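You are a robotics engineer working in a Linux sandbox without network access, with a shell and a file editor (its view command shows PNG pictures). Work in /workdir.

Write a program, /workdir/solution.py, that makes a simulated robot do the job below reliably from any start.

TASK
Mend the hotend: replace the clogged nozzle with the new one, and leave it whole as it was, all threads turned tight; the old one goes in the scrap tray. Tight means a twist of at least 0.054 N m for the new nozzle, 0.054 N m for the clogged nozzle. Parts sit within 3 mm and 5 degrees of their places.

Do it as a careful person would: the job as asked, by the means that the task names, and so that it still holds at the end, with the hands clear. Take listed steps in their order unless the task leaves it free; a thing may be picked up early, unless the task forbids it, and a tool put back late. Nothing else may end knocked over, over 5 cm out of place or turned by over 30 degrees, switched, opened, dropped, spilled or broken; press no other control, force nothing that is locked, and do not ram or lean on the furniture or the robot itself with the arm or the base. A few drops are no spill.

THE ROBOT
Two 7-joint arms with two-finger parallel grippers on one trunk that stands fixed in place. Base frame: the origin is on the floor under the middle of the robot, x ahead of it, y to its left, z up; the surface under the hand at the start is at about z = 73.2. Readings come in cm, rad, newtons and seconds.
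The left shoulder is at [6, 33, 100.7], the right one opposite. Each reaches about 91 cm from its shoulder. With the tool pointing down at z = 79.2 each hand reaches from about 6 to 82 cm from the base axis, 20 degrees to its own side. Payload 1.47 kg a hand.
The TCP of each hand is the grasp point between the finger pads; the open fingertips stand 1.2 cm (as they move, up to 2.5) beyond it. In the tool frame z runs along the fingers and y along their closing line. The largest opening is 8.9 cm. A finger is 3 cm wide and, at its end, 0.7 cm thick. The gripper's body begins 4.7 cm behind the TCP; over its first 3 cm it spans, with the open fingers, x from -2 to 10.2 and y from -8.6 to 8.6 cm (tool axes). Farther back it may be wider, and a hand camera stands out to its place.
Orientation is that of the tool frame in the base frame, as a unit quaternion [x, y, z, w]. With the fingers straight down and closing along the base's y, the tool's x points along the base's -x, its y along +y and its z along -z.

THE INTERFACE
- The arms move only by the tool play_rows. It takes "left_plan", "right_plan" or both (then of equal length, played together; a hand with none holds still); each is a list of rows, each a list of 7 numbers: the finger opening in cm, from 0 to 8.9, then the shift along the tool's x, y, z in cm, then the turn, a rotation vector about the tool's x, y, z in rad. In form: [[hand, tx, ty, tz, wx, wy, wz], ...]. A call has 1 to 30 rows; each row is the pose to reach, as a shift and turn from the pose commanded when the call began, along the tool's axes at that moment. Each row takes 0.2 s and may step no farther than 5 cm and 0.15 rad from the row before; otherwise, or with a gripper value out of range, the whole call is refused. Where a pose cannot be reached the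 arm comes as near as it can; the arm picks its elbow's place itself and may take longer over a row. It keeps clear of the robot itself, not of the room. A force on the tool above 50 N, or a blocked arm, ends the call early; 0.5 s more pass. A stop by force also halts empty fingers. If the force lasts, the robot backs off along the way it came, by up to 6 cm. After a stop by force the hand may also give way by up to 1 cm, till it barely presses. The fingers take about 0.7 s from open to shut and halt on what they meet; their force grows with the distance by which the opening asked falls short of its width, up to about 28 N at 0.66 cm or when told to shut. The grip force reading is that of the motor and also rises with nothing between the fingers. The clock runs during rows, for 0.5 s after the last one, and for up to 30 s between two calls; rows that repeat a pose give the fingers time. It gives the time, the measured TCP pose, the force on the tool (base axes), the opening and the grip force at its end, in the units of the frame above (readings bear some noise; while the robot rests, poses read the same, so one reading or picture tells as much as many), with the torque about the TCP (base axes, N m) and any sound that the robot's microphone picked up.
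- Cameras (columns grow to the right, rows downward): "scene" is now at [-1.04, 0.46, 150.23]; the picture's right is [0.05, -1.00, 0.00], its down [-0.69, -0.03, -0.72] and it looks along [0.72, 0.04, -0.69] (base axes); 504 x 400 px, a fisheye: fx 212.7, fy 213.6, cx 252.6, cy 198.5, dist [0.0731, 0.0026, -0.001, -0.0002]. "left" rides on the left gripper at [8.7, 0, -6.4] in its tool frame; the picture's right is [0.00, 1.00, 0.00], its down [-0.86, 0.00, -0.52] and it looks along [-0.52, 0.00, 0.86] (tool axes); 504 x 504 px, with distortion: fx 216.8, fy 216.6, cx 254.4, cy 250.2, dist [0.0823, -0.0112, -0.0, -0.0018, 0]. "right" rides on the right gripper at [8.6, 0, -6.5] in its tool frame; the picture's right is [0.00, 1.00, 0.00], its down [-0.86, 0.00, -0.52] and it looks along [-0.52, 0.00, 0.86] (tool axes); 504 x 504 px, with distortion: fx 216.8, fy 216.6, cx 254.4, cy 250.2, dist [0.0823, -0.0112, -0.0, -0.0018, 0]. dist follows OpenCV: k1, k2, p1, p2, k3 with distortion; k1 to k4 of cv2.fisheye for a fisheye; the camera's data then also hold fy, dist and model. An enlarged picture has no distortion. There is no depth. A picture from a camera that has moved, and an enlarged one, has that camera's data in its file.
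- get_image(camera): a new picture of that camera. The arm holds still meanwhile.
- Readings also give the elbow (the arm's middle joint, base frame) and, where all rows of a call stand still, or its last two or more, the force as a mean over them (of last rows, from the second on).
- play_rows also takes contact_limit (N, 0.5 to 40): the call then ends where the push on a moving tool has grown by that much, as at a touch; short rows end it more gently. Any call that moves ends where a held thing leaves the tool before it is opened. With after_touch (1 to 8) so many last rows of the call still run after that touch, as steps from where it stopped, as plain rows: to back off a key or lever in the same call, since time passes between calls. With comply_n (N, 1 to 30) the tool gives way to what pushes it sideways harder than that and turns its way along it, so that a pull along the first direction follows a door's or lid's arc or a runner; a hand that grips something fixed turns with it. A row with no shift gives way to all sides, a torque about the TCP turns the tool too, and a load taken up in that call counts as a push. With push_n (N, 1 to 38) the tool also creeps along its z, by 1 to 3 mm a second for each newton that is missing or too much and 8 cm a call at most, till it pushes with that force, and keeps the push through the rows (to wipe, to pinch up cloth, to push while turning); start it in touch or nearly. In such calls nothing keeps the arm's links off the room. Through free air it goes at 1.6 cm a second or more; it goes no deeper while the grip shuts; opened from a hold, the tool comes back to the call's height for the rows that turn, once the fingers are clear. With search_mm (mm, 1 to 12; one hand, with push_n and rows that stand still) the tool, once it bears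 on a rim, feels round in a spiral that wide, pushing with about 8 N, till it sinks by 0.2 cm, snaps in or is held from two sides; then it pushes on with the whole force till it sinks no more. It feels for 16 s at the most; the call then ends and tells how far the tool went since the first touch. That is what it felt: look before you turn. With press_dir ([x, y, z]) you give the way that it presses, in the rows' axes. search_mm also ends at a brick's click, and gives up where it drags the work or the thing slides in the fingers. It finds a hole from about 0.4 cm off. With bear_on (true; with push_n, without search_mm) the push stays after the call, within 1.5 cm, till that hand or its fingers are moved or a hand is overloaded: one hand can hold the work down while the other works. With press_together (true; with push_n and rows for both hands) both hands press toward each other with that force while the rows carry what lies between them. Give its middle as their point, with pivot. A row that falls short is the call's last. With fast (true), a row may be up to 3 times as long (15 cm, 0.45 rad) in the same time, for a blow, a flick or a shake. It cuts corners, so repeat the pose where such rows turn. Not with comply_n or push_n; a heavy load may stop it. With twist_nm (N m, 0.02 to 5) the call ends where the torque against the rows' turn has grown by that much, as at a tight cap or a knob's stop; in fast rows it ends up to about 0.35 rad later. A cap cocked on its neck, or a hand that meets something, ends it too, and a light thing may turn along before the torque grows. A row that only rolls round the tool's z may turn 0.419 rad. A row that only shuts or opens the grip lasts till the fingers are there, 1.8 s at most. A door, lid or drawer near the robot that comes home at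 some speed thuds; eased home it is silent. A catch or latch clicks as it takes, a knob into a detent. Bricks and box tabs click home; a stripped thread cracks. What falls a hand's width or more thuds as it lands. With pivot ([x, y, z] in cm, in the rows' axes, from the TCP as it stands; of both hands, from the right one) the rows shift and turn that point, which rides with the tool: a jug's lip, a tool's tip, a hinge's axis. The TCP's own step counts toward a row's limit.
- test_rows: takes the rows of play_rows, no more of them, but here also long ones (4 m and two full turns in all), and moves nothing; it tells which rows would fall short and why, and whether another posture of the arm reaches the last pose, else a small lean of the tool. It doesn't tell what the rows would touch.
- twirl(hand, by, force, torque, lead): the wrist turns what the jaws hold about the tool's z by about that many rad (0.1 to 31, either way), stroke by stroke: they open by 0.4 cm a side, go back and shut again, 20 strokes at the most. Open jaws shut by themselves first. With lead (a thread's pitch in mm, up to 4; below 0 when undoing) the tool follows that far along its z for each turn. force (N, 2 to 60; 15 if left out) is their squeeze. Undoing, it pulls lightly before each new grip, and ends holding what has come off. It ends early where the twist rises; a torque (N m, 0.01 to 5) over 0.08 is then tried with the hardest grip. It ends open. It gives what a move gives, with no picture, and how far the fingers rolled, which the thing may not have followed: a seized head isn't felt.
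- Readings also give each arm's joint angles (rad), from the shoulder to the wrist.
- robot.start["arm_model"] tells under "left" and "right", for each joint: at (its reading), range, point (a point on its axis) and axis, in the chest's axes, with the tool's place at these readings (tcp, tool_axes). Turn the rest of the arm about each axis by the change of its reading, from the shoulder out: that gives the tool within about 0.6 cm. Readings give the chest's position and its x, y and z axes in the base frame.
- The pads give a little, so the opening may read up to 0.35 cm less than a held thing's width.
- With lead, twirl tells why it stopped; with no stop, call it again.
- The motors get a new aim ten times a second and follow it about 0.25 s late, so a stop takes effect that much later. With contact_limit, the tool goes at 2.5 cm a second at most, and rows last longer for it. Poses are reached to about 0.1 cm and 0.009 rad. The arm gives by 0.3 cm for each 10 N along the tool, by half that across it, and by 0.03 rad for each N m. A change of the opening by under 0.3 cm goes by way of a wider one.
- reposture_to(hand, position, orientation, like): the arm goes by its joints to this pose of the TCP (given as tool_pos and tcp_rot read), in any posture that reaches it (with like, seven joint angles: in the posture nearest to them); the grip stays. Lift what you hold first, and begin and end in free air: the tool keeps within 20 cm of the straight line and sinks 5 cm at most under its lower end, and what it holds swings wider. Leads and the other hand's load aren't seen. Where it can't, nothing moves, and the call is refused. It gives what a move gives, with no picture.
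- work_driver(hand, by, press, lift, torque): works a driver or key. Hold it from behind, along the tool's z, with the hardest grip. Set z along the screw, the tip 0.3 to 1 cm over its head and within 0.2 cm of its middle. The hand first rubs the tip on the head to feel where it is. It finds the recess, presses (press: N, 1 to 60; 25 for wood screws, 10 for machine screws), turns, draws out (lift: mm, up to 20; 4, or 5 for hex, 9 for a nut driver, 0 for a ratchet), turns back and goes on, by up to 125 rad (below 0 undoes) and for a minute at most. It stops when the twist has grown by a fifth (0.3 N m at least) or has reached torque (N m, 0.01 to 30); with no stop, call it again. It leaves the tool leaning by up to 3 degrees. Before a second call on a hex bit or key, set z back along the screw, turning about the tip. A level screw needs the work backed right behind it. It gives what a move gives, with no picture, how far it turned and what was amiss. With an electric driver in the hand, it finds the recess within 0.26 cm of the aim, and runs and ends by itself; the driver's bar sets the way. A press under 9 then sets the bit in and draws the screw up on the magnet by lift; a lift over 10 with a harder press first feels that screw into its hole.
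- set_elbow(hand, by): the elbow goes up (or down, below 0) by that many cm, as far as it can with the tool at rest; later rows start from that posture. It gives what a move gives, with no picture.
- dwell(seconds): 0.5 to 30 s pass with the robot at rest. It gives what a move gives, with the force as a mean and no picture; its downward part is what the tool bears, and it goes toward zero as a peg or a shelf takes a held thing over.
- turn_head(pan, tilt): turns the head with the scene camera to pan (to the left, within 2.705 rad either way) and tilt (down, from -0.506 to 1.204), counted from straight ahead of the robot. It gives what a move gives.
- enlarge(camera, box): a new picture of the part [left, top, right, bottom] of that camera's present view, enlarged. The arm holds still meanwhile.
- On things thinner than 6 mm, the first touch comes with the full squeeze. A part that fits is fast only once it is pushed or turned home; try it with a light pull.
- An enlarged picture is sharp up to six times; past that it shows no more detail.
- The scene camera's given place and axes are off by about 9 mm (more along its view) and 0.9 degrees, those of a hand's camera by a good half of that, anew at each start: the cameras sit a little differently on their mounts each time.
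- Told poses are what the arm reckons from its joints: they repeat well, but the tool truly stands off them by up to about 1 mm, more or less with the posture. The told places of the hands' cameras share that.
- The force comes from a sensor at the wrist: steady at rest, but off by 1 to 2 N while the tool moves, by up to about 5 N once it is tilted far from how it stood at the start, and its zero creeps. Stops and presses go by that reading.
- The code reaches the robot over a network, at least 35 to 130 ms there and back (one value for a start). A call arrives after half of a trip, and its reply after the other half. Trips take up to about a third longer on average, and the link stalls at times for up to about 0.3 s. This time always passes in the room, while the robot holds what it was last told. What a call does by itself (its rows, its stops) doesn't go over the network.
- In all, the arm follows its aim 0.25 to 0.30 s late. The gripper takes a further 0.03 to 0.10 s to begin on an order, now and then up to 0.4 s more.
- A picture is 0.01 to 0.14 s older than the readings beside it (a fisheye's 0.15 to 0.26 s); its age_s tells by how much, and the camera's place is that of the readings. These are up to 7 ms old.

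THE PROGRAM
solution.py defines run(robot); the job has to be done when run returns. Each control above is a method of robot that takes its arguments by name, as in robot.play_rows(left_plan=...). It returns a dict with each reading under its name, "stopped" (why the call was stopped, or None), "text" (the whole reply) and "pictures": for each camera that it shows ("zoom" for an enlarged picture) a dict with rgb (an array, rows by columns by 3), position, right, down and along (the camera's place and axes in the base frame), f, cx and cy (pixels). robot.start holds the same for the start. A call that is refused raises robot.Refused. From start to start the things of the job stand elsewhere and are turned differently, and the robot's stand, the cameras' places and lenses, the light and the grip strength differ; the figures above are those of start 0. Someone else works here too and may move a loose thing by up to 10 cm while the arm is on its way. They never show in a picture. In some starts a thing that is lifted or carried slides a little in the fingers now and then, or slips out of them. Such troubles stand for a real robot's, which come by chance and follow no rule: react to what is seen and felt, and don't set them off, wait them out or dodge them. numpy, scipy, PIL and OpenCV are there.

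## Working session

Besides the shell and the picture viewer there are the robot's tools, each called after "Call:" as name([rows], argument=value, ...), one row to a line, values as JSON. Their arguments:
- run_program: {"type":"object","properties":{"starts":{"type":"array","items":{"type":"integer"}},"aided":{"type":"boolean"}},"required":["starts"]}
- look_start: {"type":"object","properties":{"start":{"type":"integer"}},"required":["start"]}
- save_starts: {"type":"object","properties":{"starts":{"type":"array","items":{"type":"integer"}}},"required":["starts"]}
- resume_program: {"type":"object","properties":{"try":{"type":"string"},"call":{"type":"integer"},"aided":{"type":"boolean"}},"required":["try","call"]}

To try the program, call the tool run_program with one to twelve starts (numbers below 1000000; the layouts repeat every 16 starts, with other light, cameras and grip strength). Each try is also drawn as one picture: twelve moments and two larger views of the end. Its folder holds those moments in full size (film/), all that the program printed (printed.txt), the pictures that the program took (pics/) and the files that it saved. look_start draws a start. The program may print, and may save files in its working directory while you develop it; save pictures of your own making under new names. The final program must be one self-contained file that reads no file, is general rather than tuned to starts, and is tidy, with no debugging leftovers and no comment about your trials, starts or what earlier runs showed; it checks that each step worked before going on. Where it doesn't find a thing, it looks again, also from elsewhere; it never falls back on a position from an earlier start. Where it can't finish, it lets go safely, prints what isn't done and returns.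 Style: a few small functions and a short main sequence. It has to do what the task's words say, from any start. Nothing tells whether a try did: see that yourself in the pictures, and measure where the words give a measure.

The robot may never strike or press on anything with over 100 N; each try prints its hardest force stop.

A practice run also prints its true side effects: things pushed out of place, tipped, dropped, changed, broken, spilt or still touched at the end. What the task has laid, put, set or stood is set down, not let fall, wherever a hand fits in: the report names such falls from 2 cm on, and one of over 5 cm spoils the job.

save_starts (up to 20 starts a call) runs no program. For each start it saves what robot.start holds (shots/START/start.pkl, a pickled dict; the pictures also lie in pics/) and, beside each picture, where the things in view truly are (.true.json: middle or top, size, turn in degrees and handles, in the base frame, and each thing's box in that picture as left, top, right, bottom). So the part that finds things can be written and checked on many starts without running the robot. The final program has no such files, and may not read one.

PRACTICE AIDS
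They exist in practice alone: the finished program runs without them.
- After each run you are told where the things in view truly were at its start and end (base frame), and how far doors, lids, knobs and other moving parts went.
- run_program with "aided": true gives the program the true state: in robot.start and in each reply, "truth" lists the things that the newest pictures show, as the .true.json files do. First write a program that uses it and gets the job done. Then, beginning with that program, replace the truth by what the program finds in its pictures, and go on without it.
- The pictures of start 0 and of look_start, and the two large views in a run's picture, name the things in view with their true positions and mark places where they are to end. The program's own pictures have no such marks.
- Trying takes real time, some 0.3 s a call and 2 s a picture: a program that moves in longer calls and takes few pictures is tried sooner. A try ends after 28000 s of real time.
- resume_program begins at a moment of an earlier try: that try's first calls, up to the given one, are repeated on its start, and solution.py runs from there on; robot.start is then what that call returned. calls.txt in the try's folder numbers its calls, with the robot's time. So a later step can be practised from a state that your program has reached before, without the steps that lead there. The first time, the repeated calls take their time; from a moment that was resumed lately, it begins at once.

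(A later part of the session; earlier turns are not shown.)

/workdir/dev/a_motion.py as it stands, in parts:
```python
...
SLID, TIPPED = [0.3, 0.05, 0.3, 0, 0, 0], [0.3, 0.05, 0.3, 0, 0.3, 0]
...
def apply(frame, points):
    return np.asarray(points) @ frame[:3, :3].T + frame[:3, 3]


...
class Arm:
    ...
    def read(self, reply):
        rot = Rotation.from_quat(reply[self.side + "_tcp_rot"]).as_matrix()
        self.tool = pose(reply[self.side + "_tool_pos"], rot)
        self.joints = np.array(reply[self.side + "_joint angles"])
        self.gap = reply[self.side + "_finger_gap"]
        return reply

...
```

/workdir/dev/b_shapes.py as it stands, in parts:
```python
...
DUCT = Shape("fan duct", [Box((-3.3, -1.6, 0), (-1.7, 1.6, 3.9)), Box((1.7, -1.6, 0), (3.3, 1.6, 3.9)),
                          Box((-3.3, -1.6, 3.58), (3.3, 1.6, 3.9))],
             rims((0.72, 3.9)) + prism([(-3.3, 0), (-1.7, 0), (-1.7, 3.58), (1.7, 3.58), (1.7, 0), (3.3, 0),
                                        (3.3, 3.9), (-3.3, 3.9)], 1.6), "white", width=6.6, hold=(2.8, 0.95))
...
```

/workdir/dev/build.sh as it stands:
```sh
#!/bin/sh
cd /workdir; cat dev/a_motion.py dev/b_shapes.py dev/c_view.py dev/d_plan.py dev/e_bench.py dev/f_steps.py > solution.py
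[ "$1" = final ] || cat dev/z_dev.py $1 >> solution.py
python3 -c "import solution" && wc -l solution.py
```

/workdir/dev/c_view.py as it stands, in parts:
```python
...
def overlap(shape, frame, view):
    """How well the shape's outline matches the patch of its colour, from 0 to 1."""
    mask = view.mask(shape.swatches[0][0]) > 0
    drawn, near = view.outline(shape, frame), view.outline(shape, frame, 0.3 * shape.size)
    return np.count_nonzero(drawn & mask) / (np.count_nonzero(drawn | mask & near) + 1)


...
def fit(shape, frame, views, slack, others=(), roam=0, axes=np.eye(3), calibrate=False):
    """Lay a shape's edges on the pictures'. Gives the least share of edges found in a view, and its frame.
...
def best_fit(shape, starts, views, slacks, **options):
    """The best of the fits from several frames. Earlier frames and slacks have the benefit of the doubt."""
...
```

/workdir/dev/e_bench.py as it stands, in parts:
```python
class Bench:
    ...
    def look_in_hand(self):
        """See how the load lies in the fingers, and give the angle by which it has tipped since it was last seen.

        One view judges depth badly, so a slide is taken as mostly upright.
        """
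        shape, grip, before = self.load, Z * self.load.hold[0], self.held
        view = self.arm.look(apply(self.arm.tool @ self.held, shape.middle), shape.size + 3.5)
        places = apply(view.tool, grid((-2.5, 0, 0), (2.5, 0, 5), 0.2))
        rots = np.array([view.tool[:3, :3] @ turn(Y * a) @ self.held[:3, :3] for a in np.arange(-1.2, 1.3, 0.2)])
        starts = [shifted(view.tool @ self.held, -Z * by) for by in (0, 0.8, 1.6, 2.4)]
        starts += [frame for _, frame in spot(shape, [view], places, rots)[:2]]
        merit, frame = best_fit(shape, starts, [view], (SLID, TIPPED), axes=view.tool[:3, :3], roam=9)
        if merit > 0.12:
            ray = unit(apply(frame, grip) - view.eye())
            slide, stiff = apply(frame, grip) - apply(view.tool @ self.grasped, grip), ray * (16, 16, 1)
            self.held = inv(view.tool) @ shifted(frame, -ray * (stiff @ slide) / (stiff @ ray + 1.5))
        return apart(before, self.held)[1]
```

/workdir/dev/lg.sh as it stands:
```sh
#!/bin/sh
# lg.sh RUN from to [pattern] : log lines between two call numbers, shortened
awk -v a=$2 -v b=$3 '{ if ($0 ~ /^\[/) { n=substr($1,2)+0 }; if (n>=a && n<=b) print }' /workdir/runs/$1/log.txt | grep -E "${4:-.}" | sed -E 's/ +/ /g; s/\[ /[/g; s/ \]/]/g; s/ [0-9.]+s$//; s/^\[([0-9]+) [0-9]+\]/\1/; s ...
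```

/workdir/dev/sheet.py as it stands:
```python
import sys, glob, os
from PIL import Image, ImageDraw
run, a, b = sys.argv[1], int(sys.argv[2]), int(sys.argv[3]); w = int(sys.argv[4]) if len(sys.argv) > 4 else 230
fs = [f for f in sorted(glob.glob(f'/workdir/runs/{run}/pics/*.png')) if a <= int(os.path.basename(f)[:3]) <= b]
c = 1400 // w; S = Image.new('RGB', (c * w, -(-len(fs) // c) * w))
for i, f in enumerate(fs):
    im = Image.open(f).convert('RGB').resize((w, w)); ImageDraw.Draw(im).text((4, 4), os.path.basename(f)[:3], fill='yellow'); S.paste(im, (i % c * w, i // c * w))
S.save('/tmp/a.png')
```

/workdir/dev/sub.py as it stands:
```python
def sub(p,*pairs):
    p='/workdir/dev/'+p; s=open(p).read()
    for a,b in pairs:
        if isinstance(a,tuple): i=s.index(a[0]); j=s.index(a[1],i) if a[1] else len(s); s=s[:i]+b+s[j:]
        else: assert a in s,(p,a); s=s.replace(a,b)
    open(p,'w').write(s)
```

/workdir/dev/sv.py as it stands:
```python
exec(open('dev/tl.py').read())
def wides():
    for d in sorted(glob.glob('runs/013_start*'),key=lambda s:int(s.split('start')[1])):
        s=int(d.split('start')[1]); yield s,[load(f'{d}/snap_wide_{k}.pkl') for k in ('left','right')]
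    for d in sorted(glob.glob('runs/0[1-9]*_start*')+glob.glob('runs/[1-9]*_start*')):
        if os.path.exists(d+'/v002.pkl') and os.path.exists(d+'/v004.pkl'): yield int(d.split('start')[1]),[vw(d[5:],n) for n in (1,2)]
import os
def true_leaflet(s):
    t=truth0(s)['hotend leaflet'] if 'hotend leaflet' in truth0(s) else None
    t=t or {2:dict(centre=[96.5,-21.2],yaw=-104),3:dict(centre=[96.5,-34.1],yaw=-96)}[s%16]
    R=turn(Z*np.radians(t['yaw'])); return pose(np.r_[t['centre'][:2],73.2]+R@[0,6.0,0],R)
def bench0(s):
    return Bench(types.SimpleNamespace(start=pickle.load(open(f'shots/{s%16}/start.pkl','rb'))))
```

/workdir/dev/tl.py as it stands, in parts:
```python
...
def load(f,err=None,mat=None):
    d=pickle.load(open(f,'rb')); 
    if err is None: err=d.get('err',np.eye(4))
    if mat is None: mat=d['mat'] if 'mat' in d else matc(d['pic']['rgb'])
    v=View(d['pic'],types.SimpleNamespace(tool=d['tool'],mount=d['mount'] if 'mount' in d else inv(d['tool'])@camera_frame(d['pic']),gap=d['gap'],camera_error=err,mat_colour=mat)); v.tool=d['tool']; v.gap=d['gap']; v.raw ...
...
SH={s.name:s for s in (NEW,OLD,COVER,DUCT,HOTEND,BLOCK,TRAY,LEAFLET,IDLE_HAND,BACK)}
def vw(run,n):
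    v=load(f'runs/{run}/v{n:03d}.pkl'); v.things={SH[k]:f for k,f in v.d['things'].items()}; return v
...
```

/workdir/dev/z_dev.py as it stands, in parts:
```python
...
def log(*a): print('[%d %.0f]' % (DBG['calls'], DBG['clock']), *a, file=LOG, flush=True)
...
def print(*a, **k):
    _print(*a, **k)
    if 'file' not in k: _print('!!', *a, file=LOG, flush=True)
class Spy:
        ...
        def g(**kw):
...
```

```bash
cd /workdir; dev/lg.sh 046_start6 140 434 'reach|!!|XX|=====|held|lower|let go' | cut -c1-170 | head -70
```

```text
145 reach DUCT [43.07 11.76 76.55] yaw -90 tilt 30 room 1.56
158 held [-0.52 -0. 1.05] pitch 30.0 err [-0.02 -0.05 -0.1] 90
163 lower DUCT aim [40. 12.05] got [0.01 0.02 -0.05] F [0.5, -0.1, -0.2]
163 let go DUCT [40.02 12.07 74.73] yaw 90 tilt -60
165 XXXX flip DUCT
172 reach DUCT [40.02 12.48 75.54] yaw 90 tilt 20 room 0.56
185 lower DUCT aim [40. 14.] got [-0.01 0.08 0.04] F [0.4, -0.9, -0.8]
185 let go DUCT [40. 14.08 73.22] yaw 90 tilt -70
187 ===== mess COV
187 XXXX lay COV
195 reach COV [51.95 14.1 76.5] yaw -180 tilt 0 room 2.59
206 held [-0.04 0. 1.66] pitch -1.0 err [-3.98 -4.12 6.11] 0
211 lower COV aim [48. 10.] got [0.01 -0.04 -0.04] F [0.5, -0.2, -0.6]
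211 let go COV [48. 9.96 73.14] yaw 180 tilt -1
213 XXXX flip COV
220 reach COV [47.33 11.27 75.95] yaw -60 tilt 30 room -0.10
233 lower COV aim [35.94 -11.63] got [0.01 0.05 0.07] F [0.1, -0.9, 0.1]
233 let go COV [35.95 -11.59 74.35] yaw -150 tilt -60
235 ===== screw_in
242 reach NEW [47.63 0.27 77.39] yaw -15 tilt 0 room 0.96
253 held [-0. 0.01 2.19] pitch 0.3 err [11.38 2.24 12.53] 0
258 lower NEW aim [59. 2.54] got [0.06 -0.01 0.32] F [1.0, -0.6, -0.5]
258 let go NEW [59.07 2.54 79.7] yaw -15 tilt 0
267 reach NEW [59. 2.54 83.9] yaw -90 tilt 0 room 0.80
284 ===== bring COV on_seat
290 reach COV [35.84 -11.68 76.18] yaw -150 tilt -45 room 5.40
302 held [-0.98 0.04 1.69] pitch 45.2 err [7.02 -11.52 12.67] 0
304 lower COV aim [59. 2.54] got [0.03 -0.09 0.05] F [2.0, -2.9, -0.1]
304 let go COV [59.03 2.46 79.76] yaw -89 tilt 45
313 ===== bring DUCT on_seat
319 reach DUCT [40.01 14.93 76.43] yaw 90 tilt -60 room 7.65
331 held [-1.52 0.01 1.94] pitch 120.0 err [-0.03 0.02 -0.03] 90
336 lower DUCT aim [42.69 13.03] got [0.09 -0.03 0.02] F [0.6, 0.5, -0.1]
336 let go DUCT [42.78 13. 74.8] yaw 150 tilt 30
345 reach DUCT [40.09 14.54 75.69] yaw 150 tilt -20 room 4.97
354 reposture_to stopped: stopped (left hand): the held thing left the tool; the commanded pose is now the measured one z 81.66 F [0.7, -0.1, -0.1] gap 0.0
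!! Setback: the DUCT slipped out of the fingers.
362 reach DUCT [39.57 16.22 75.77] yaw -87 tilt 30 room 9.00
374 held [1.34 -0.01 1.3] pitch -36.4 err [0.58 0.34 0.8] 0
377 held [0.41 -0.01 2.1] pitch -36.4 err [0.56 0.37 -0.77] 24
382 lower DUCT aim [41. 14.] got [-0.02 0.05 -0.26] F [0.6, -0.5, 0.3]
382 let go DUCT [40.99 14.05 72.93] yaw -150 tilt -37
391 reach DUCT [39.3 13.05 76.89] yaw 30 tilt 0 room 4.61
399 play_rows stopped: stopped in row 11 (left hand): the held thing left the tool; the commanded pose is now the measured one z 83.03 F [0.8, 0.1, -0.2] gap 0.0
!! Setback: the DUCT slipped out of the fingers.
407 reach DUCT [39.29 13.13 76.94] yaw 30 tilt 0 room 4.69
418 held [0.01 -0. 1.08] pitch 0.7 err [-0.01 0.03 -0.08] 1
423 lower DUCT aim [59. 2.54] got [0.03 0.02 -0.04] F [-1.4, 2.6, 2.1]
423 let go DUCT [59.03 2.55 78.74] yaw 90 tilt 0
!! The hotend is mended.
```

```bash
cd /workdir; dev/lg.sh 046_start6 336 392 | cut -c1-220; cat dev/fp.py
```

```text
336 lower DUCT aim [42.69 13.03] got [0.09 -0.03 0.02] F [0.6, 0.5, -0.1]
336 let go DUCT [42.78 13. 74.8] yaw 150 tilt 30
345 fit DUCT v [65, 66] merit 0.48 at [42.81 12.99 74.77] axis [-0.87 0.5 -0.] hd 60 shift [0.03 -0.02 -0.03] err [0.02 0.06 -0.03] 90
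345 reach DUCT [40.09 14.54 75.69] yaw 150 tilt -20 room 4.97
349 fit DUCT v [67] merit 0.69 at [42.81 12.96 74.77] axis [-0.87 0.5 -0.] hd 60 shift [0.01 -0.02 0.] err [0.02 0.03 -0.03] 90
353 carry DUCT edge 8 top 8 way 2
354 reposture_to stopped: stopped (left hand): the held thing left the tool; the commanded pose is now the measured one z 81.66 F [0.7, -0.1, -0.1] gap 0.0
!! Setback: the DUCT slipped out of the fingers.
362 fit DUCT v [68, 69] merit 0.32 at [39.51 17.18 74.72] axis [0.05 -1. 0.] hd 3 shift [-1.4 1.25 1.55] err [0.02 0.03 -0.08] 90
362 fit DUCT v [68, 69] merit 0.32 at [39.51 17.18 74.72] axis [0.05 -1. 0.] hd 3 shift [-0. -0. -0.] err [0.02 0.03 -0.08] 90
362 reach DUCT [39.57 16.22 75.77] yaw -87 tilt 30 room 9.00
366 fit DUCT v [70] merit 0.71 at [39.78 13.21 74.72] axis [-0.06 1. -0.] hd 3 shift [0.05 -0.08 0.] err [0.07 -0.05 -0.08] 90
370 carry DUCT edge 7 top 13 way 5
371 carry DUCT edge 1 top 12 way 28
374 hand DUCT v [71] merit 0.42 at [42.96 15.16 78.54] axis [-0.35 -0.2 0.91] hd -60 shift [1.29 0.76 -0.84] slid [-0.22 -0. 1.46] err [0.97 0.56 -0.77] 0
374 held [1.34 -0.01 1.3] pitch -36.4 err [0.58 0.34 0.8] 0
374 carry DUCT edge 8 top 9 way 3
377 hand DUCT v [72] merit 0.63 at [40.82 13.9 78.36]  hd -60 shift [-0.19 -0.11 -0.82] slid [0.26 -0.01 0.81] err [0.61 0.4 -0.39] 24
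377 held [0.41 -0.01 2.1] pitch -36.4 err [0.56 0.37 -0.77] 24
382 lower DUCT aim [41. 14.] got [-0.02 0.05 -0.26] F [0.6, -0.5, 0.3]
382 let go DUCT [40.99 14.05 72.93] yaw -150 tilt -37
391 fit DUCT v [73, 74] merit 0.76 at [39.27 13.02 73.11] axis [0.01 0.01 1.] hd -60 shift [-1.69 -1.01 0.19] err [-0.01 -0.06 -0.04] 0
391 reach DUCT [39.3 13.05 76.89] yaw 30 tilt 0 room 4.61
import sys; exec(open('dev/tl.py').read())
ims=[]; run=None
for a in sys.argv[3:]:
    if '_' in a: run=a
    elif a[0]=='v': ims.append(vw(run,int(a[1:])).raw[:,:,::-1].copy())
    else: ims+=fitpic(run,int(a))
sheet(ims,int(sys.argv[1]),size=int(sys.argv[2]))
```

```bash
cd /workdir; python3 dev/fp.py 3 460 046_start6 v71 71 72; python3 - <<'E'
exec(open('dev/tl.py').read())
for n in 71,72:
    name,starts,ns,F,m=pickle.load(open(f'runs/046_start6/f{n:03d}.pkl','rb')); v=vw('046_start6',n)
    print(n, v.T['fan duct']['centre'])
    for s in starts:
        for sl in SLID,TIPPED:
            sh,f=fit(DUCT,s,[v],sl,axes=v.tool[:3,:3],roam=9); print('  ',apply(f,DUCT.middle),f[:3,2],'%.2f %.2f'%(sh,overlap(DUCT,f,v)))
E
```

```text
71 [41.3, 14.2, 81.1]
   [40.948 13.975 81.051] [0.    0.002 1.   ] 0.12 0.64
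   [40.993 14.014 81.041] [-0.046 -0.025  0.999] 0.14 0.65
   [41.222 14.149 80.474] [0.    0.002 1.   ] 0.07 0.68
   [41.308 14.147 80.866] [-0.047 -0.025  0.999] 0.19 0.76
   [40.925 13.977 79.473] [0.    0.002 1.   ] 0.02 0.46
   [40.987 14.007 79.529] [-0.005 -0.001  1.   ] 0.03 0.48
   [41.359 14.212 78.489] [0.    0.002 1.   ] 0.10 0.49
   [41.091 14.059 78.645] [0.117 0.07  0.991] 0.09 0.46
   [42.357 14.822 80.83 ] [-0.727 -0.423  0.541] 0.19 0.67
   [42.344 14.831 80.903] [-0.734 -0.427  0.528] 0.19 0.66
   [42.777 15.066 79.939] [-0.488 -0.283  0.826] 0.18 0.59
   [42.274 14.764 80.325] [-0.35  -0.202  0.915] 0.56 0.75
72 [40.2, 13.5, 80.7]
   [40.811 13.895 80.307] [-0.002 -0.002  1.   ] 0.73 0.87
   [40.274 13.574 80.586] [0.331 0.19  0.924] 0.71 0.92
   [40.814 13.887 80.296] [-0.002 -0.002  1.   ] 0.71 0.87
   [40.81  13.895 80.301] [-0.002 -0.001  1.   ] 0.71 0.87
   [40.815 13.885 80.287] [-0.002 -0.002  1.   ] 0.71 0.87
   [40.814 13.887 80.289] [-0.002 -0.001  1.   ] 0.71 0.87
   [40.81  13.902 78.816] [-0.002 -0.002  1.   ] 0.54 0.65
   [40.81  13.901 78.816] [-0.002 -0.002  1.   ] 0.54 0.65
   [40.963 13.99  79.679] [-0.34  -0.196  0.92 ] 0.15 0.71
   [41.024 14.011 79.774] [-0.424 -0.244  0.872] 0.16 0.69
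   [41.177 14.102 79.179] [-0.175 -0.101  0.979] 0.16 0.62
   [40.684 13.797 80.189] [0.069 0.04  0.997] 0.53 0.87
```

View /tmp/a.png

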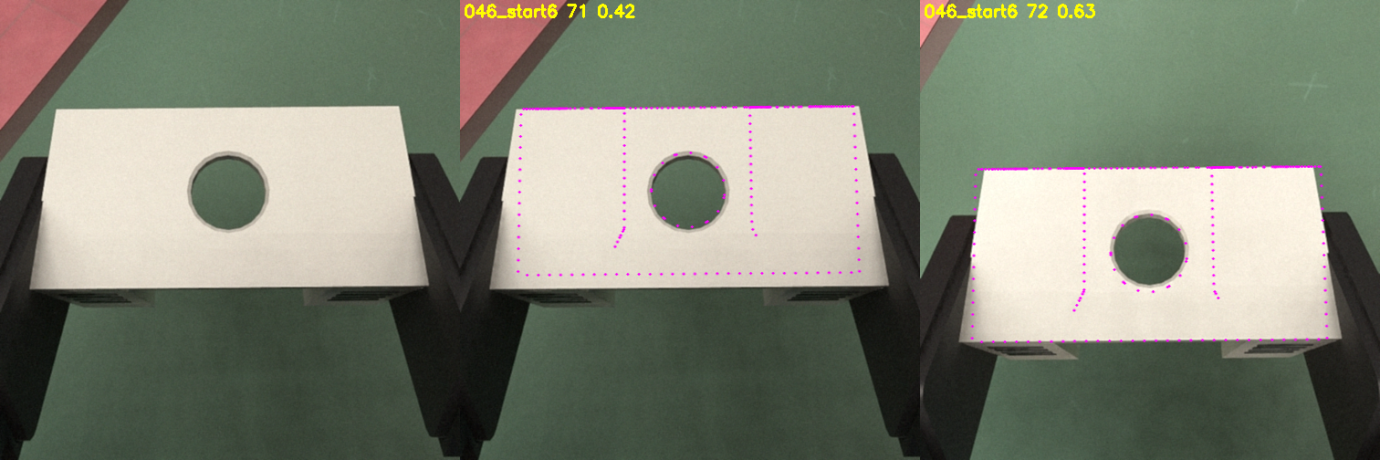

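```bash
cd /workdir; cat > dev/reg3.py <<'E'
exec(open('dev/sv.py').read())
import re,sys,multiprocessing as mp
cv2.setNumThreads(1)
jobs=[]
for f in sorted(glob.glob('runs/0[2-9]*/log.txt')):
    if int(f[5:8])<25: continue
    for l in open(f):
        m=re.search(r' hand (.+?) v \[(\d+)\]',l)
        if m: jobs.append((f[5:-8],int(m[2])))
def job(j):
    run,n=j
    try: name,starts,ns,F,m=pickle.load(open(f'runs/{run}/f{n:03d}.pkl','rb')); v=vw(run,n)
    except Exception: return None
    t=v.T.get(name); sh=SH[name]
    if not t: return None
    out=[]
    for roam in 9,18,27:
        mm,G=best_fit(sh,starts,[v],(SLID,TIPPED),axes=v.tool[:3,:3],roam=roam)
        e=norm(apply(G,sh.middle)-t['centre']); a=abs(np.degrees(np.arccos(np.clip(G[2,2],-1,1)))-(t.get('tilt') or 0))
        out.append((mm,e,a))
    return run,n,name,out
with mp.Pool(8) as P: R=[r for r in P.map(job,jobs) if r]
print(len(R))
A=np.array([r[3] for r in R])
print('mean merit',A[:,:,0].mean(0),'err>0.3',(A[:,:,1]>.3).sum(0),'ang>5',(A[:,:,2]>5).sum(0),'median',np.median(A[:,:,1],0))
for r in R:
    a=np.array(r[3])
    if np.ptp(a[:,1])>0.12 or np.ptp(a[:,2])>3 or a[:,2].max()>5: print(r[:3],a.round(2).tolist())
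E
nproc; time OMP_NUM_THREADS=1 python3 dev/reg3.py | cut -c1-200 | head -50
```

```text
2
Still running in the background as job /tmp/bash_jobs.1000/a6c0d0b1382d (pid 11036).
```

```bash
ps aux --sort=-%cpu | head -5 | cut -c1-150; cat /tmp/bash_jobs.1000/a6c0d0b1382d/stdout /tmp/bash_jobs.1000/a6c0d0b1382d/stderr; grep -h " hand " /workdir/runs/0[2-9]*/log.txt | wc -l
```

```text
USER       PID %CPU %MEM    VSZ   RSS TTY      STAT START   TIME COMMAND
2
909
```

```bash
kill -- -$(cat /tmp/bash_jobs.1000/a6c0d0b1382d/pid); cd /workdir; python3 - <<'E'
s=open('dev/reg3.py').read()
s=s.replace("        if m: jobs.append((f[5:-8],int(m[2])))","""        if not m: continue
        mer=float(re.search(r'merit ([\\d.]+)',l)[1]); sl=np.array(re.search(r'slid \\[(.*?)\\]',l)[1].split(),float)
        if mer<0.3 or norm(sl)>0.5 or rng.random()<0.03: jobs.append((f[5:-8],int(m[2])))""").replace("jobs=[]","jobs=[]; rng=np.random.default_rng(0)").replace("9,18,27","9,24").replace("Pool(8)","Pool(2)").replace("def job(j)","print(len(jobs),flush=True)\ndef job(j)")
open('dev/reg3.py','w').write(s)
E
time OMP_NUM_THREADS=1 timeout 560 python3 dev/reg3.py | cut -c1-200 | head -50
```

```text
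141
141
mean merit [0.24  0.244] err>0.3 [11 20] ang>5 [18 16] median [0.143 0.152]
('033_start15', 77, 'fan duct') [[0.11, 0.09, 178.82], [0.13, 0.37, 175.82]]
('033_start15', 78, 'fan duct') [[0.13, 0.13, 178.18], [0.14, 0.42, 178.48]]
('033_start15', 79, 'fan duct') [[0.14, 0.04, 178.78], [0.15, 0.41, 178.78]]
('033_start15', 80, 'fan duct') [[0.12, 0.14, 178.67], [0.14, 0.45, 178.67]]
('033_start15', 81, 'fan duct') [[0.11, 0.11, 178.67], [0.13, 0.45, 178.67]]
('033_start15', 82, 'fan duct') [[0.14, 0.14, 178.72], [0.16, 0.44, 178.72]]
('033_start15', 83, 'fan duct') [[0.14, 0.15, 177.58], [0.16, 0.47, 177.58]]
('033_start15', 84, 'fan duct') [[0.12, 0.09, 178.72], [0.13, 0.42, 178.72]]
('033_start15', 85, 'fan duct') [[0.13, 0.14, 177.57], [0.15, 0.48, 177.57]]
('033_start15', 86, 'fan duct') [[0.13, 0.12, 178.77], [0.15, 0.46, 178.77]]
('033_start15', 87, 'fan duct') [[0.14, 0.08, 178.74], [0.16, 0.42, 178.74]]
('033_start15', 88, 'fan duct') [[0.13, 0.07, 178.96], [0.14, 0.43, 178.96]]
('033_start15', 89, 'fan duct') [[0.12, 0.09, 178.96], [0.13, 0.43, 178.96]]
('033_start15', 94, 'fan duct') [[0.16, 1.98, 0.4], [0.2, 0.09, 0.22]]
('034_start10', 47, 'heater cover') [[0.49, 0.96, 15.36], [0.59, 0.06, 0.69]]
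('035_start10', 14, 'fan duct') [[0.09, 3.3, 23.16], [0.14, 3.71, 23.16]]
('035_start4', 85, 'fan duct') [[0.12, 2.01, 38.35], [0.11, 2.19, 34.26]]
('046_start6', 71, 'fan duct') [[0.42, 1.37, 23.81], [0.56, 0.13, 1.24]]
('046_start6', 72, 'fan duct') [[0.63, 0.83, 23.83], [0.62, 0.83, 23.83]]
real	2m35.111s
user	5m2.434s
sys	0m0.530s
```

```bash
cd /workdir; python3 - <<'E'
exec(open('dev/sub.py').read())
sub('e_bench.py', ("axes=view.tool[:3, :3], roam=9)", "axes=view.tool[:3, :3], roam=24)"))
E
dev/build.sh final; awk 'length>120' solution.py; python3 - <<'E'
import ast,re,collections
src=open('/workdir/solution.py').read(); t=ast.parse(src)
names=[n.name for n in ast.walk(t) if isinstance(n,(ast.FunctionDef,ast.ClassDef))]
for n in t.body:
    if isinstance(n,ast.Assign): names+=[x.id for tt in n.targets for x in ast.walk(tt) if isinstance(x,ast.Name)]
print('unused:',[n for n in names if len(re.findall(r'\b'+n+r'\b',src))<2])
print(sorted(((n.end_lineno-n.lineno+1,n.name) for n in ast.walk(t) if isinstance(n,ast.FunctionDef)),reverse=True)[:6])
print(re.findall(r'.*(?:open\(|pickle|truth|print\().*',src))
E
```

```text
1188 solution.py
unused: ['run']
[(36, 'survey'), (32, 'fit'), (25, 'take'), (23, 'match_edges'), (22, 'calibrate'), (20, 'plan_sweep')]
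['            print(f"Setback: {trouble}.")', '        print("The hotend is mended.")', '        print(f"Stopped: {trouble}. Not done: {\'; \'.join(step[0] for step in left)}.")']
```

Call:
run_program(starts=[232,233,234,235,236,237,238,239])

```text
start 232: the program ran to its end; ended at 644 s after 251 calls; force stops 0; side effects: none; picture: runs/047_start232/film.png
truly, at the start (base frame, cm): new nozzle middle [49.2, 5.1, 74.9], turned -44.0 degrees; heater cover middle [59.0, -2.5, 81.0], turned -180.0 degrees; fan duct middle [59.0, -2.5, 80.8], turned -180.0 degrees; clogged nozzle middle [59.0, -2.5, 81.2], turned -180.0 degrees; scrap top [79.1, 1.9, 73.6], turned 145.0 degrees; hotend leaflet middle [65.9, -23.4, 86.5], turned 176.0 degrees
truly, at the end (base frame, cm): new nozzle middle [59.0, -2.5, 81.2], turned -39.0 degrees; heater cover middle [59.0, -2.5, 81.0], turned -180.0 degrees; fan duct middle [59.0, -2.5, 80.8], turned 180.0 degrees; clogged nozzle middle [77.3, 4.2, 74.3], turned 59.0 degrees; scrap top [79.1, 1.8, 73.6], turned 145.0 degrees; hotend leaflet middle [65.9, -23.4, 86.5], turned 176.0 degrees; scrap tray middle [79.1, 1.8, 74.6], turned 145.0 degrees; terminal plug middle [98.2, -3.3, 75.0], turned -180.0 degrees
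The hotend is mended.

start 233: the program ran to its end; ended at 688 s after 281 calls; force stops 0; side effects: none; picture: runs/047_start233/film.png
truly, at the start (base frame, cm): new nozzle middle [50.9, 2.1, 75.3], turned -98.0 degrees; heater cover middle [59.0, 2.5, 81.0], turned -180.0 degrees; fan duct middle [59.0, 2.5, 80.8], turned -180.0 degrees; scrap top [79.5, 0.0, 73.6], turned -167.0 degrees; hotend leaflet middle [58.6, -20.4, 86.5], turned -173.0 degrees
truly, at the end (base frame, cm): new nozzle middle [59.0, 2.5, 81.2], turned -95.0 degrees; heater cover middle [59.0, 2.5, 81.0], turned -177.0 degrees; fan duct middle [59.0, 2.5, 80.8], turned -180.0 degrees; clogged nozzle middle [77.3, 0.0, 74.3], turned -158.0 degrees; scrap top [79.5, 0.0, 73.6], turned -167.0 degrees; hotend leaflet middle [58.6, -20.4, 86.5], turned -173.0 degrees; scrap tray middle [79.5, 0.0, 74.6], turned -167.0 degrees; terminal plug middle [98.2, 1.7, 75.0], turned -180.0 degrees
Setback: the fingers missed the heater cover.
The hotend is mended.

start 234: the program ran to its end; ended at 650 s after 248 calls; force stops 0; side effects: none; picture: runs/047_start234/film.png
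truly, at the start (base frame, cm): new nozzle middle [32.5, 0.6, 73.9], turned 82.0 degrees; heater cover middle [59.0, 2.5, 81.0], turned -180.0 degrees; fan duct middle [59.0, 2.5, 80.8], turned -180.0 degrees; scrap top [81.3, 4.2, 73.6], turned 176.0 degrees; hotend leaflet middle [71.4, -18.7, 86.5], turned 173.0 degrees
truly, at the end (base frame, cm): new nozzle middle [59.0, 2.5, 81.2], turned 162.0 degrees; heater cover middle [59.0, 2.5, 81.0], turned -180.0 degrees; fan duct middle [59.0, 2.5, 80.8], turned 180.0 degrees; clogged nozzle middle [78.4, 4.8, 74.3], turned -81.0 degrees; scrap top [81.3, 4.2, 73.6], turned 177.0 degrees; hotend leaflet middle [71.4, -18.7, 86.5], turned 173.0 degrees; scrap tray middle [81.3, 4.2, 74.6], turned 177.0 degrees; terminal plug middle [98.2, 1.7, 75.0], turned -180.0 degrees
The hotend is mended.

start 235: the program ran to its end; ended at 672 s after 287 calls; force stops 0; side effects: none; picture: runs/047_start235/film.png
truly, at the start (base frame, cm): new nozzle middle [64.3, -1.0, 74.9], turned 27.0 degrees; heater cover middle [54.0, 2.5, 81.0], turned -180.0 degrees; fan duct middle [54.0, 2.5, 80.8], turned -180.0 degrees; clogged nozzle middle [54.0, 2.5, 81.2], turned 180.0 degrees; scrap top [65.4, 12.8, 73.6], turned -168.0 degrees; hotend leaflet middle [57.9, -22.2, 86.5], turned -179.0 degrees; scrap tray middle [65.4, 12.8, 74.6], turned -168.0 degrees
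truly, at the end (base frame, cm): new nozzle middle [54.0, 2.5, 81.2], turned 24.0 degrees; heater cover middle [54.0, 2.5, 81.0], turned 173.0 degrees; fan duct middle [54.0, 2.5, 80.8], turned 180.0 degrees; clogged nozzle middle [64.7, 11.8, 75.3], turned -72.0 degrees; scrap top [65.4, 12.8, 73.6], turned -168.0 degrees; scrap tray middle [65.4, 12.8, 74.6], turned -168.0 degrees; hotend leaflet middle [57.9, -22.2, 86.5], turned -179.0 degrees; terminal plug middle [93.2, 1.7, 75.0], turned 180.0 degrees
Setback: the fingers missed the heater cover.
The hotend is mended.

start 236: the program ran to its end; ended at 621 s after 256 calls; force stops 0; side effects: none; picture: runs/047_start236/film.png
truly, at the start (base frame, cm): new nozzle middle [70.6, 10.4, 74.9], turned 133.0 degrees; heater cover middle [59.0, 2.5, 81.0], turned -180.0 degrees; fan duct middle [59.0, 2.5, 80.8], turned -180.0 degrees; scrap top [71.3, -11.4, 73.6], turned -174.0 degrees; hotend leaflet middle [67.6, -28.5, 86.5], turned -180.0 degrees
truly, at the end (base frame, cm): new nozzle middle [59.0, 2.5, 81.2], turned 135.0 degrees; heater cover middle [59.0, 2.5, 81.0], turned -180.0 degrees; fan duct middle [59.0, 2.5, 80.8], turned 180.0 degrees; clogged nozzle middle [67.7, -10.6, 74.3], turned -90.0 degrees; scrap top [71.3, -11.4, 73.6], turned -174.0 degrees; scrap tray middle [71.3, -11.4, 74.6], turned -174.0 degrees; hotend leaflet middle [67.6, -28.5, 86.5], turned -180.0 degrees
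The hotend is mended.

start 237: the program ran to its end; ended at 674 s after 284 calls; force stops 0; side effects: none; picture: runs/047_start237/film.png
truly, at the start (base frame, cm): new nozzle middle [54.8, -6.9, 74.9], turned 84.0 degrees; heater cover middle [59.0, 2.5, 81.0], turned -180.0 degrees; fan duct middle [59.0, 2.5, 80.8], turned -180.0 degrees; clogged nozzle middle [59.0, 2.5, 81.2], turned -180.0 degrees; scrap top [81.2, -0.2, 73.6], turned -173.0 degrees; hotend leaflet middle [67.8, -26.4, 86.5], turned 175.0 degrees
truly, at the end (base frame, cm): new nozzle middle [59.0, 2.5, 81.2], turned 86.0 degrees; heater cover middle [59.0, 2.5, 81.0], turned -164.0 degrees; fan duct middle [59.0, 2.5, 80.8], turned 180.0 degrees; clogged nozzle middle [79.4, 0.5, 74.3], turned -153.0 degrees; scrap top [81.3, -0.2, 73.6], turned -173.0 degrees; hotend leaflet middle [67.8, -26.4, 86.5], turned 175.0 degrees; scrap tray middle [81.3, -0.2, 74.6], turned -173.0 degrees
Setback: the fingers met something on the way to the fan duct.
The hotend is mended.

start 238: the program ran to its end; ended at 654 s after 259 calls; force stops 0; side effects: none; picture: runs/047_start238/film.png
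truly, at the start (base frame, cm): new nozzle middle [47.7, 10.6, 74.9], turned 149.0 degrees; heater cover middle [59.0, 2.5, 81.0], turned -180.0 degrees; fan duct middle [59.0, 2.5, 80.8], turned -180.0 degrees; scrap top [81.2, 2.0, 73.6], turned -148.0 degrees; hotend leaflet middle [56.0, -24.5, 86.5], turned -169.0 degrees
truly, at the end (base frame, cm): new nozzle middle [59.0, 2.5, 81.2], turned 151.0 degrees; heater cover middle [59.0, 2.5, 81.0], turned 180.0 degrees; fan duct middle [59.0, 2.5, 80.8], turned 180.0 degrees; clogged nozzle middle [79.6, 1.4, 74.3], turned -124.0 degrees; scrap top [81.2, 1.9, 73.6], turned -148.0 degrees; hotend leaflet middle [56.0, -24.5, 86.5], turned -169.0 degrees; scrap tray middle [81.2, 1.9, 74.6], turned -148.0 degrees
The hotend is mended.

start 239: the program ran to its end; ended at 620 s after 266 calls; force stops 0; side effects: none; picture: runs/047_start239/film.png
truly, at the start (base frame, cm): new nozzle middle [46.6, -8.7, 74.9], turned 159.0 degrees; heater cover middle [59.0, 2.5, 81.0], turned -180.0 degrees; fan duct middle [59.0, 2.5, 80.8], turned -180.0 degrees; clogged nozzle middle [59.0, 2.5, 81.2], turned -180.0 degrees; scrap top [73.9, 6.8, 73.6], turned -171.0 degrees; hotend leaflet middle [64.7, -25.7, 86.5], turned 165.0 degrees
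truly, at the end (base frame, cm): new nozzle middle [59.0, 2.5, 81.2], turned 171.0 degrees; heater cover middle [59.0, 2.5, 81.0], turned -162.0 degrees; fan duct middle [59.0, 2.5, 80.8], turned -180.0 degrees; clogged nozzle middle [73.0, 7.8, 75.3], turned 147.0 degrees; scrap top [73.9, 6.8, 73.6], turned -171.0 degrees; scrap tray middle [73.9, 6.8, 74.6], turned -171.0 degrees; hotend leaflet middle [64.7, -25.7, 86.5], turned 165.0 degrees
The hotend is mended.
```

```bash
cd /workdir; cp solution.py dev/sol_v3.py; python3 - <<'E'
import glob,re,pickle
d=pickle.load(open('runs/044_start6/v020.pkl','rb')); print([t for t in d['truth'] if t['name']=='heater cover'])
for f in sorted(glob.glob('runs/0[2-9]*/log.txt')):
    if int(f[5:8]) not in (25,26,38,39,40,43,44): continue
    out=[]; 
    for l in open(f):
        m=re.search(r'(reach|let go) heater cover .*yaw (-?\d+) tilt (-?\d+)',l)
        if m: out.append(f'{m[1][0]}{m[2]}/{m[3]}')
        m=re.search(r'(fit|hand) heater cover v \[(?:\d+, )?(\d+)\]',l)
        if m:
            try: T=pickle.load(open(f[:-7]+'v%03d.pkl'%int(m[2]),'rb'))['truth'] or []
            except Exception: T=[]
            for t in T:
                if t['name']=='heater cover':
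                    h='(%s%s)'%(m[1][0],round(t.get('yaw',t.get('turned',t.get('turn_deg',999)))))
                    if not out or out[-1]!=h: out.append(h)
    print(f[5:-8],' '.join(out)[:170])
E
```

```text
[{'name': 'heater cover', 'centre': [52.0, 14.0, 74.4], 'size': [2.2, 2.2, 2.5], 'yaw': -180.0, 'tilt': 0, 'foot_top_z': [73.2, 75.7]}]
025_start10 (f-180) r90/0 (f-180) (f-169) (f-162) r82/10 (f-162) (h-164) l78/-14 (f-163) r120/0 (f-163) (h-159) l125/-0 (f-159)
025_start13 
025_start2 (f-90) r30/0 (f-90) (h-63) l57/-0 (f-63) r-90/0 (f-63) (f-100) r167/-45 (f-100) (h62) l0/45 (f62)
025_start5 (f-180) r-90/0 (f-180) (f178) r-0/0 (f178) (h177) l-1/-0 (f177)
025_start6 (f-180) r90/0 (f-180) (h179) l89/-0 (f179) r150/0 (f179) (h-179) l153/-0 (f-179)
025_start8 (f-180) r-90/0 (f-180)
026_start12 (f-180) r-90/0 (f-180) (f179) r-180/0 (f179) (h165) l-180/-0 (f165) r60/0 (f165) (h165) l59/0 (f164)
026_start13 (f-180) r90/0 (f-180) (h180) l90/-0 (f180) r-180/0 (f180) (h179) (h180) (f174) r-90/0 (f174) (h177) l-90/-0 (f177)
026_start14 (f-180) r90/0 (f-180) (h-180) l90/-0 (f-180) r-90/0 (f-180) (f-153) r-180/0 (f-153) (h-153) l180/-0 (f-153)
026_start3 (f-90) r-180/0 (f-90) (h-90) l180/-0 (f-90) r-150/0 (f-90) (h-90) l-150/0 (f-90)
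026_start7 (f-180) r-90/0 (f-180) (h180) (f180) r120/0 (f180) (f172) r30/0 (f172) (h172) l30/0 (f172)
026_start8 (f-180) r-90/0 (f-180) (h-180) l-90/-2 (f-179) r60/0 (f-179) (h-179) l60/0 (f-179)
038_start0 (f-180) r90/0 (f-180) (h180) l90/-0 (f180)
038_start3 (f-90) r-180/0 (f-90) (h-91) l179/-0 (f-91)
038_start5 (f-180) r-90/0 (f-180) (h-180) l-90/-0 (f-180) r60/0 (f-180) (h-180) l60/-0 (f-180) r150/0 (f-180) (h-180) l150/0 (f-180) r60/0 (f-180) (h-180) l60/-0 (f180) r150/0 (f180
038_start7 (f-180) r-90/0 (f-180) (h179) l-90/-0 (f179) r60/0 (f179) (h179) l60/-0 (f179) r150/0 (f179) (h179) l150/0 (f179) r-120/0 (f179) (h179) l-120/-1 (f179) r150/0 (f179) (h17
039_start0 (f-180) r90/0 (f-180) (h-180) l90/-0 (f-180)
039_start5 (f-180) r-90/0 (f-180) (h179) l-91/-0 (f179)
039_start7 (f-180) r-90/0 (f-180) (h180) l-90/0 (f180) r-90/0 (f180) (h164) l-90/-1 (f164)
039_start9 (f-180) r-90/0 (f-180) (h-180) l-90/-1 (f-180) r-180/0 (f-180) (h-179) l-179/-0 (f-179)
040_start0 (f-180) r-90/0 (f-180) (h180) l-90/-1 (f180) (f-168) r-180/0 (f-168) (h-168) l180/-0 (f-168)
040_start12 (f-180) r-90/0 (f-180) (h-180) l-89/-1 (f-180) (f180) r-180/0 (f180) (h179) l180/-0 (f179)
040_start5 (f-180) r-90/0 (f-180) (h-180) l-90/-0 (f-180) r-60/10 (f-180) (h180) l-61/10 (f180)
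040_start9 (f-180) r-90/0 (f-180) (h-180) l-90/-1 (f180) (f-180) (f-170) r-0/10 (f-170) (h-169) l0/10 (f-170)
043_start230 (f-180) r90/0 (f-180) (h180) l90/0 (f180) r120/0 (f180) (h178) (h177) (h178) l120/0 (f178)
044_start1 (f-180) r-90/0 (f-180) (h-180) l-90/-1 (f180) r150/0 (f180) (h-180) l150/0 (f-180)
044_start12 (f-180) r90/0 (f-180) (h-179) (f-179) r150/0 (f-179) (h-179) l150/-0 (f-180)
044_start2 (f-90) r-180/0 (f-90) (h-90) l-180/0 (f-90) r150/0 (f-90) (h-89) (f-89) r60/0 (f-89) (h-89) l60/0 (f-89)
044_start6 (f-180) r90/0 (f-180) r120/0 (f-180) (h-169) l119/0 (f-169)
044_start7 (f-180) r-90/0 (f-180) (h-150) l-59/-0 (f-150) r135/0 (f-150) (h-180) l105/-1 (f180)
044_start8 (f-180) r90/0 (f-180) (h150) (f150) r60/0 (f150) (h-180) l90/-0 (f-180)
```

```bash
cd /workdir; for r in 039_start7 026_start12; do n=$(grep "bring heater cover on_seat" runs/$r/log.txt | head -1 | sed -E 's/^\[([0-9]+).*/\1/'); dev/lg.sh $r $n $((n+26)) | cut -c1-200; echo; done; python3 - <<'E'
import pickle,re
for r in ('039_start7','026_start12'):
    L=open(f'runs/{r}/log.txt').read(); L=L[L.index('bring heater cover on_seat'):]
    for m in list(re.finditer(r'(fit|hand) heater cover v \[(?:\d+, )?(\d+)\]',L))[:4]:
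        d=pickle.load(open(f'runs/{r}/v%03d.pkl'%int(m[2]),'rb')); print(r,m[1],m[2],[t for t in d['truth'] if t['name']=='heater cover'],d['gap'])
E
```

```text
226 fit NEW v [47, 48] merit 0.46 at [58.99 2.47 79.47]  hd -91 shift [0.02 -0.01 -0.33] err [-0.01 -0.02 0.02] 0
226 ===== bring COV on_seat
232 fit COV v [49, 50] merit 0.95 at [61. 17.04 73.21]  hd -2 shift [0. -0.02 0.02] err [0.01 -0.07 0.04] 0
232 reach COV [61.01 17.03 76.61] yaw -90 tilt 0 room 3.78
236 fit COV v [51] merit 0.91 at [61.01 17.07 73.21]  hd 0 shift [0.01 0.03 0.] err [0.02 -0.03 0.04] 0
240 carry COV edge 7 top 14 way 16
243 hand COV v [52] merit 0.86 at [58.99 2.34 85.87] axis [0. 0.02 1.] hd -0 shift [0.01 -0.07 0.08] slid [-0.06 0.01 -0.08] err [-0.01 -0.14 -0.1] 0
243 held [0.01 0.01 1.64] pitch -0.6 err [-0.01 -0.09 -0.05] 0
248 lower COV aim [58.97 2.46] got [0. -0.04 0.04] F [-0.3, 0.5, 1.0]
248 let go COV [58.97 2.42 79.81] yaw -90 tilt -1

207 fit NEW v [44, 45] merit 0.58 at [59.01 2.6 79.62]  hd -1 shift [0.03 -0.01 -0.28] err [0.01 0.11 0.17] 0
207 ===== bring COV on_seat
213 fit COV v [46, 47] merit 0.87 at [59.04 16.07 73.34]  hd -6 shift [0.03 -0.01 0.02] err [-0.06 0.07 0.18] 0
213 reach COV [59.04 16.07 76.74] yaw 60 tilt 0 room 2.23
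217 fit COV v [48] merit 0.82 at [59.04 16.07 73.34]  hd -2 shift [-0. 0.01 0.] err [-0.06 0.08 0.18] 0
224 hand COV v [49] merit 0.63 at [59.03 2.73 86.14]  hd 0 shift [0.04 0.08 0.25] slid [-0.09 0.01 -0.25] err [0.03 0.23 0.07] 0
224 held [-0.04 0. 1.4] pitch 0.2 err [-0. 0.17 0.13] 0
229 lower COV aim [58.99 2.62] got [0.05 0.04 -0.01] F [-1.4, 0.3, -0.4]
229 let go COV [59.03 2.66 79.89] yaw 59 tilt 0

039_start7 fit 50 [{'name': 'heater cover', 'centre': [61.0, 17.1, 74.4], 'size': [2.2, 2.2, 2.5], 'yaw': 180.0, 'tilt': 0, 'foot_top_z': [73.2, 75.7]}] 8.88
039_start7 fit 51 [{'name': 'heater cover', 'centre': [61.0, 17.1, 74.4], 'size': [2.2, 2.2, 2.5], 'yaw': 180.0, 'tilt': 0, 'foot_top_z': [73.2, 75.7]}] 4.0
039_start7 hand 52 [{'name': 'heater cover', 'centre': [59.0, 2.5, 87.2], 'size': [2.2, 2.2, 2.5], 'yaw': 164.0, 'tilt': 0, 'foot_top_z': [85.9, 88.4]}] 2.15
039_start7 fit 54 [{'name': 'heater cover', 'centre': [59.0, 2.5, 81.0], 'size': [2.2, 2.2, 2.5], 'yaw': 164.0, 'tilt': 0, 'foot_top_z': [79.8, 82.3]}] 8.84
026_start12 fit 47 [{'name': 'heater cover', 'centre': [59.1, 16.0, 74.4], 'size': [2.2, 2.2, 2.5], 'yaw': 165.0, 'tilt': 0, 'foot_top_z': [73.2, 75.7]}] 8.88
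026_start12 fit 48 [{'name': 'heater cover', 'centre': [59.1, 16.0, 74.4], 'size': [2.2, 2.2, 2.5], 'yaw': 165.0, 'tilt': 0, 'foot_top_z': [73.2, 75.7]}] 4.05
026_start12 hand 49 [{'name': 'heater cover', 'centre': [59.0, 2.5, 87.3], 'size': [2.2, 2.2, 2.5], 'yaw': 165.0, 'tilt': 0, 'foot_top_z': [86.1, 88.6]}] 2.15
026_start12 fit 51 [{'name': 'heater cover', 'centre': [59.0, 2.5, 81.0], 'size': [2.2, 2.2, 2.5], 'yaw': 164.0, 'tilt': 0, 'foot_top_z': [79.8, 82.3]}] 8.88
```

```bash
cd /workdir; python3 - <<'E'
import glob,re,pickle,numpy as np,collections
rows=[]
for f in sorted(glob.glob('runs/0[2-9]*/log.txt')):
    if int(f[5:8])<22: continue
    h0=None; g=None
    for l in open(f):
        m=re.search(r'reach heater cover \[(.*?)\] yaw (-?\d+) tilt (-?\d+)',l)
        if m: g=(int(m[2]),int(m[3]),float(m[1].split()[2]))
        m=re.search(r'(fit|hand) heater cover v \[(\d+)\]',l)
        if not m: continue
        try: d=pickle.load(open(f[:-7]+'v%03d.pkl'%int(m[2]),'rb'))
        except Exception: continue
        t=[t for t in d['truth'] or [] if t['name']=='heater cover']
        if not t or t[0]['tilt']>5: h0=None; continue
        ty=np.degrees(np.arctan2(-d['tool'][0,1],d['tool'][1,1]))
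        if m[1]=='fit': h0=t[0]['yaw']-ty
        elif h0 is not None:
            w=lambda a:(a+180)%360-180
            rows.append((round(h0%90),round(w(t[0]['yaw']-ty-h0)),d['gap'],'seat' if g[2]>80 else 'table')); h0=None
C=collections.defaultdict(list)
for a,b,c,k in rows: C[k,a%90].append((b,c))
for k in sorted(C): print(k,len(C[k]),collections.Counter(b for b,c in C[k]).most_common(),'gap %.2f'%np.median([c for b,c in C[k]]))
E
```

```text
('seat', 0) 79 [(0, 57), (-1, 12), (1, 9), (19, 1)] gap 2.24
('seat', 15) 1 [(-1, 1)] gap 2.17
('seat', 30) 3 [(0, 3)] gap 2.23
('seat', 31) 1 [(0, 1)] gap 2.23
('seat', 60) 2 [(0, 1), (1, 1)] gap 2.23
('seat', 84) 1 [(3, 1)] gap 2.24
('seat', 89) 1 [(-14, 1)] gap 2.15
('table', 0) 11 [(0, 8), (-1, 2), (-16, 1)] gap 2.24
('table', 1) 1 [(0, 1)] gap 2.25
('table', 10) 1 [(0, 1)] gap 2.21
('table', 12) 1 [(0, 1)] gap 2.16
('table', 15) 1 [(1, 1)] gap 2.15
('table', 16) 2 [(0, 2)] gap 2.15
('table', 27) 6 [(0, 6)] gap 2.24
('table', 28) 1 [(-14, 1)] gap 2.15
('table', 29) 13 [(0, 7), (-1, 4), (1, 2)] gap 2.26
('table', 30) 15 [(0, 12), (-1, 1), (2, 1), (1, 1)] gap 2.23
('table', 31) 4 [(0, 4)] gap 2.24
('table', 38) 1 [(1, 1)] gap 2.20
('table', 41) 2 [(0, 1), (1, 1)] gap 2.20
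('table', 52) 1 [(0, 1)] gap 2.18
('table', 55) 1 [(0, 1)] gap 2.25
('table', 60) 8 [(0, 3), (1, 2), (-1, 1), (-2, 1), (12, 1)] gap 2.24
('table', 62) 1 [(-1, 1)] gap 2.23
('table', 69) 1 [(0, 1)] gap 2.20
('table', 75) 2 [(-1, 1), (0, 1)] gap 2.15
('table', 77) 1 [(-1, 1)] gap 2.16
('table', 87) 1 [(-1, 1)] gap 2.25
('table', 88) 3 [(1, 1), (-16, 1), (-1, 1)] gap 2.23
('table', 89) 1 [(0, 1)] gap 2.24
```

```bash
cd /workdir; python3 dev/sheet.py 047_start237 268 330 230
```

```text
(no output)
```

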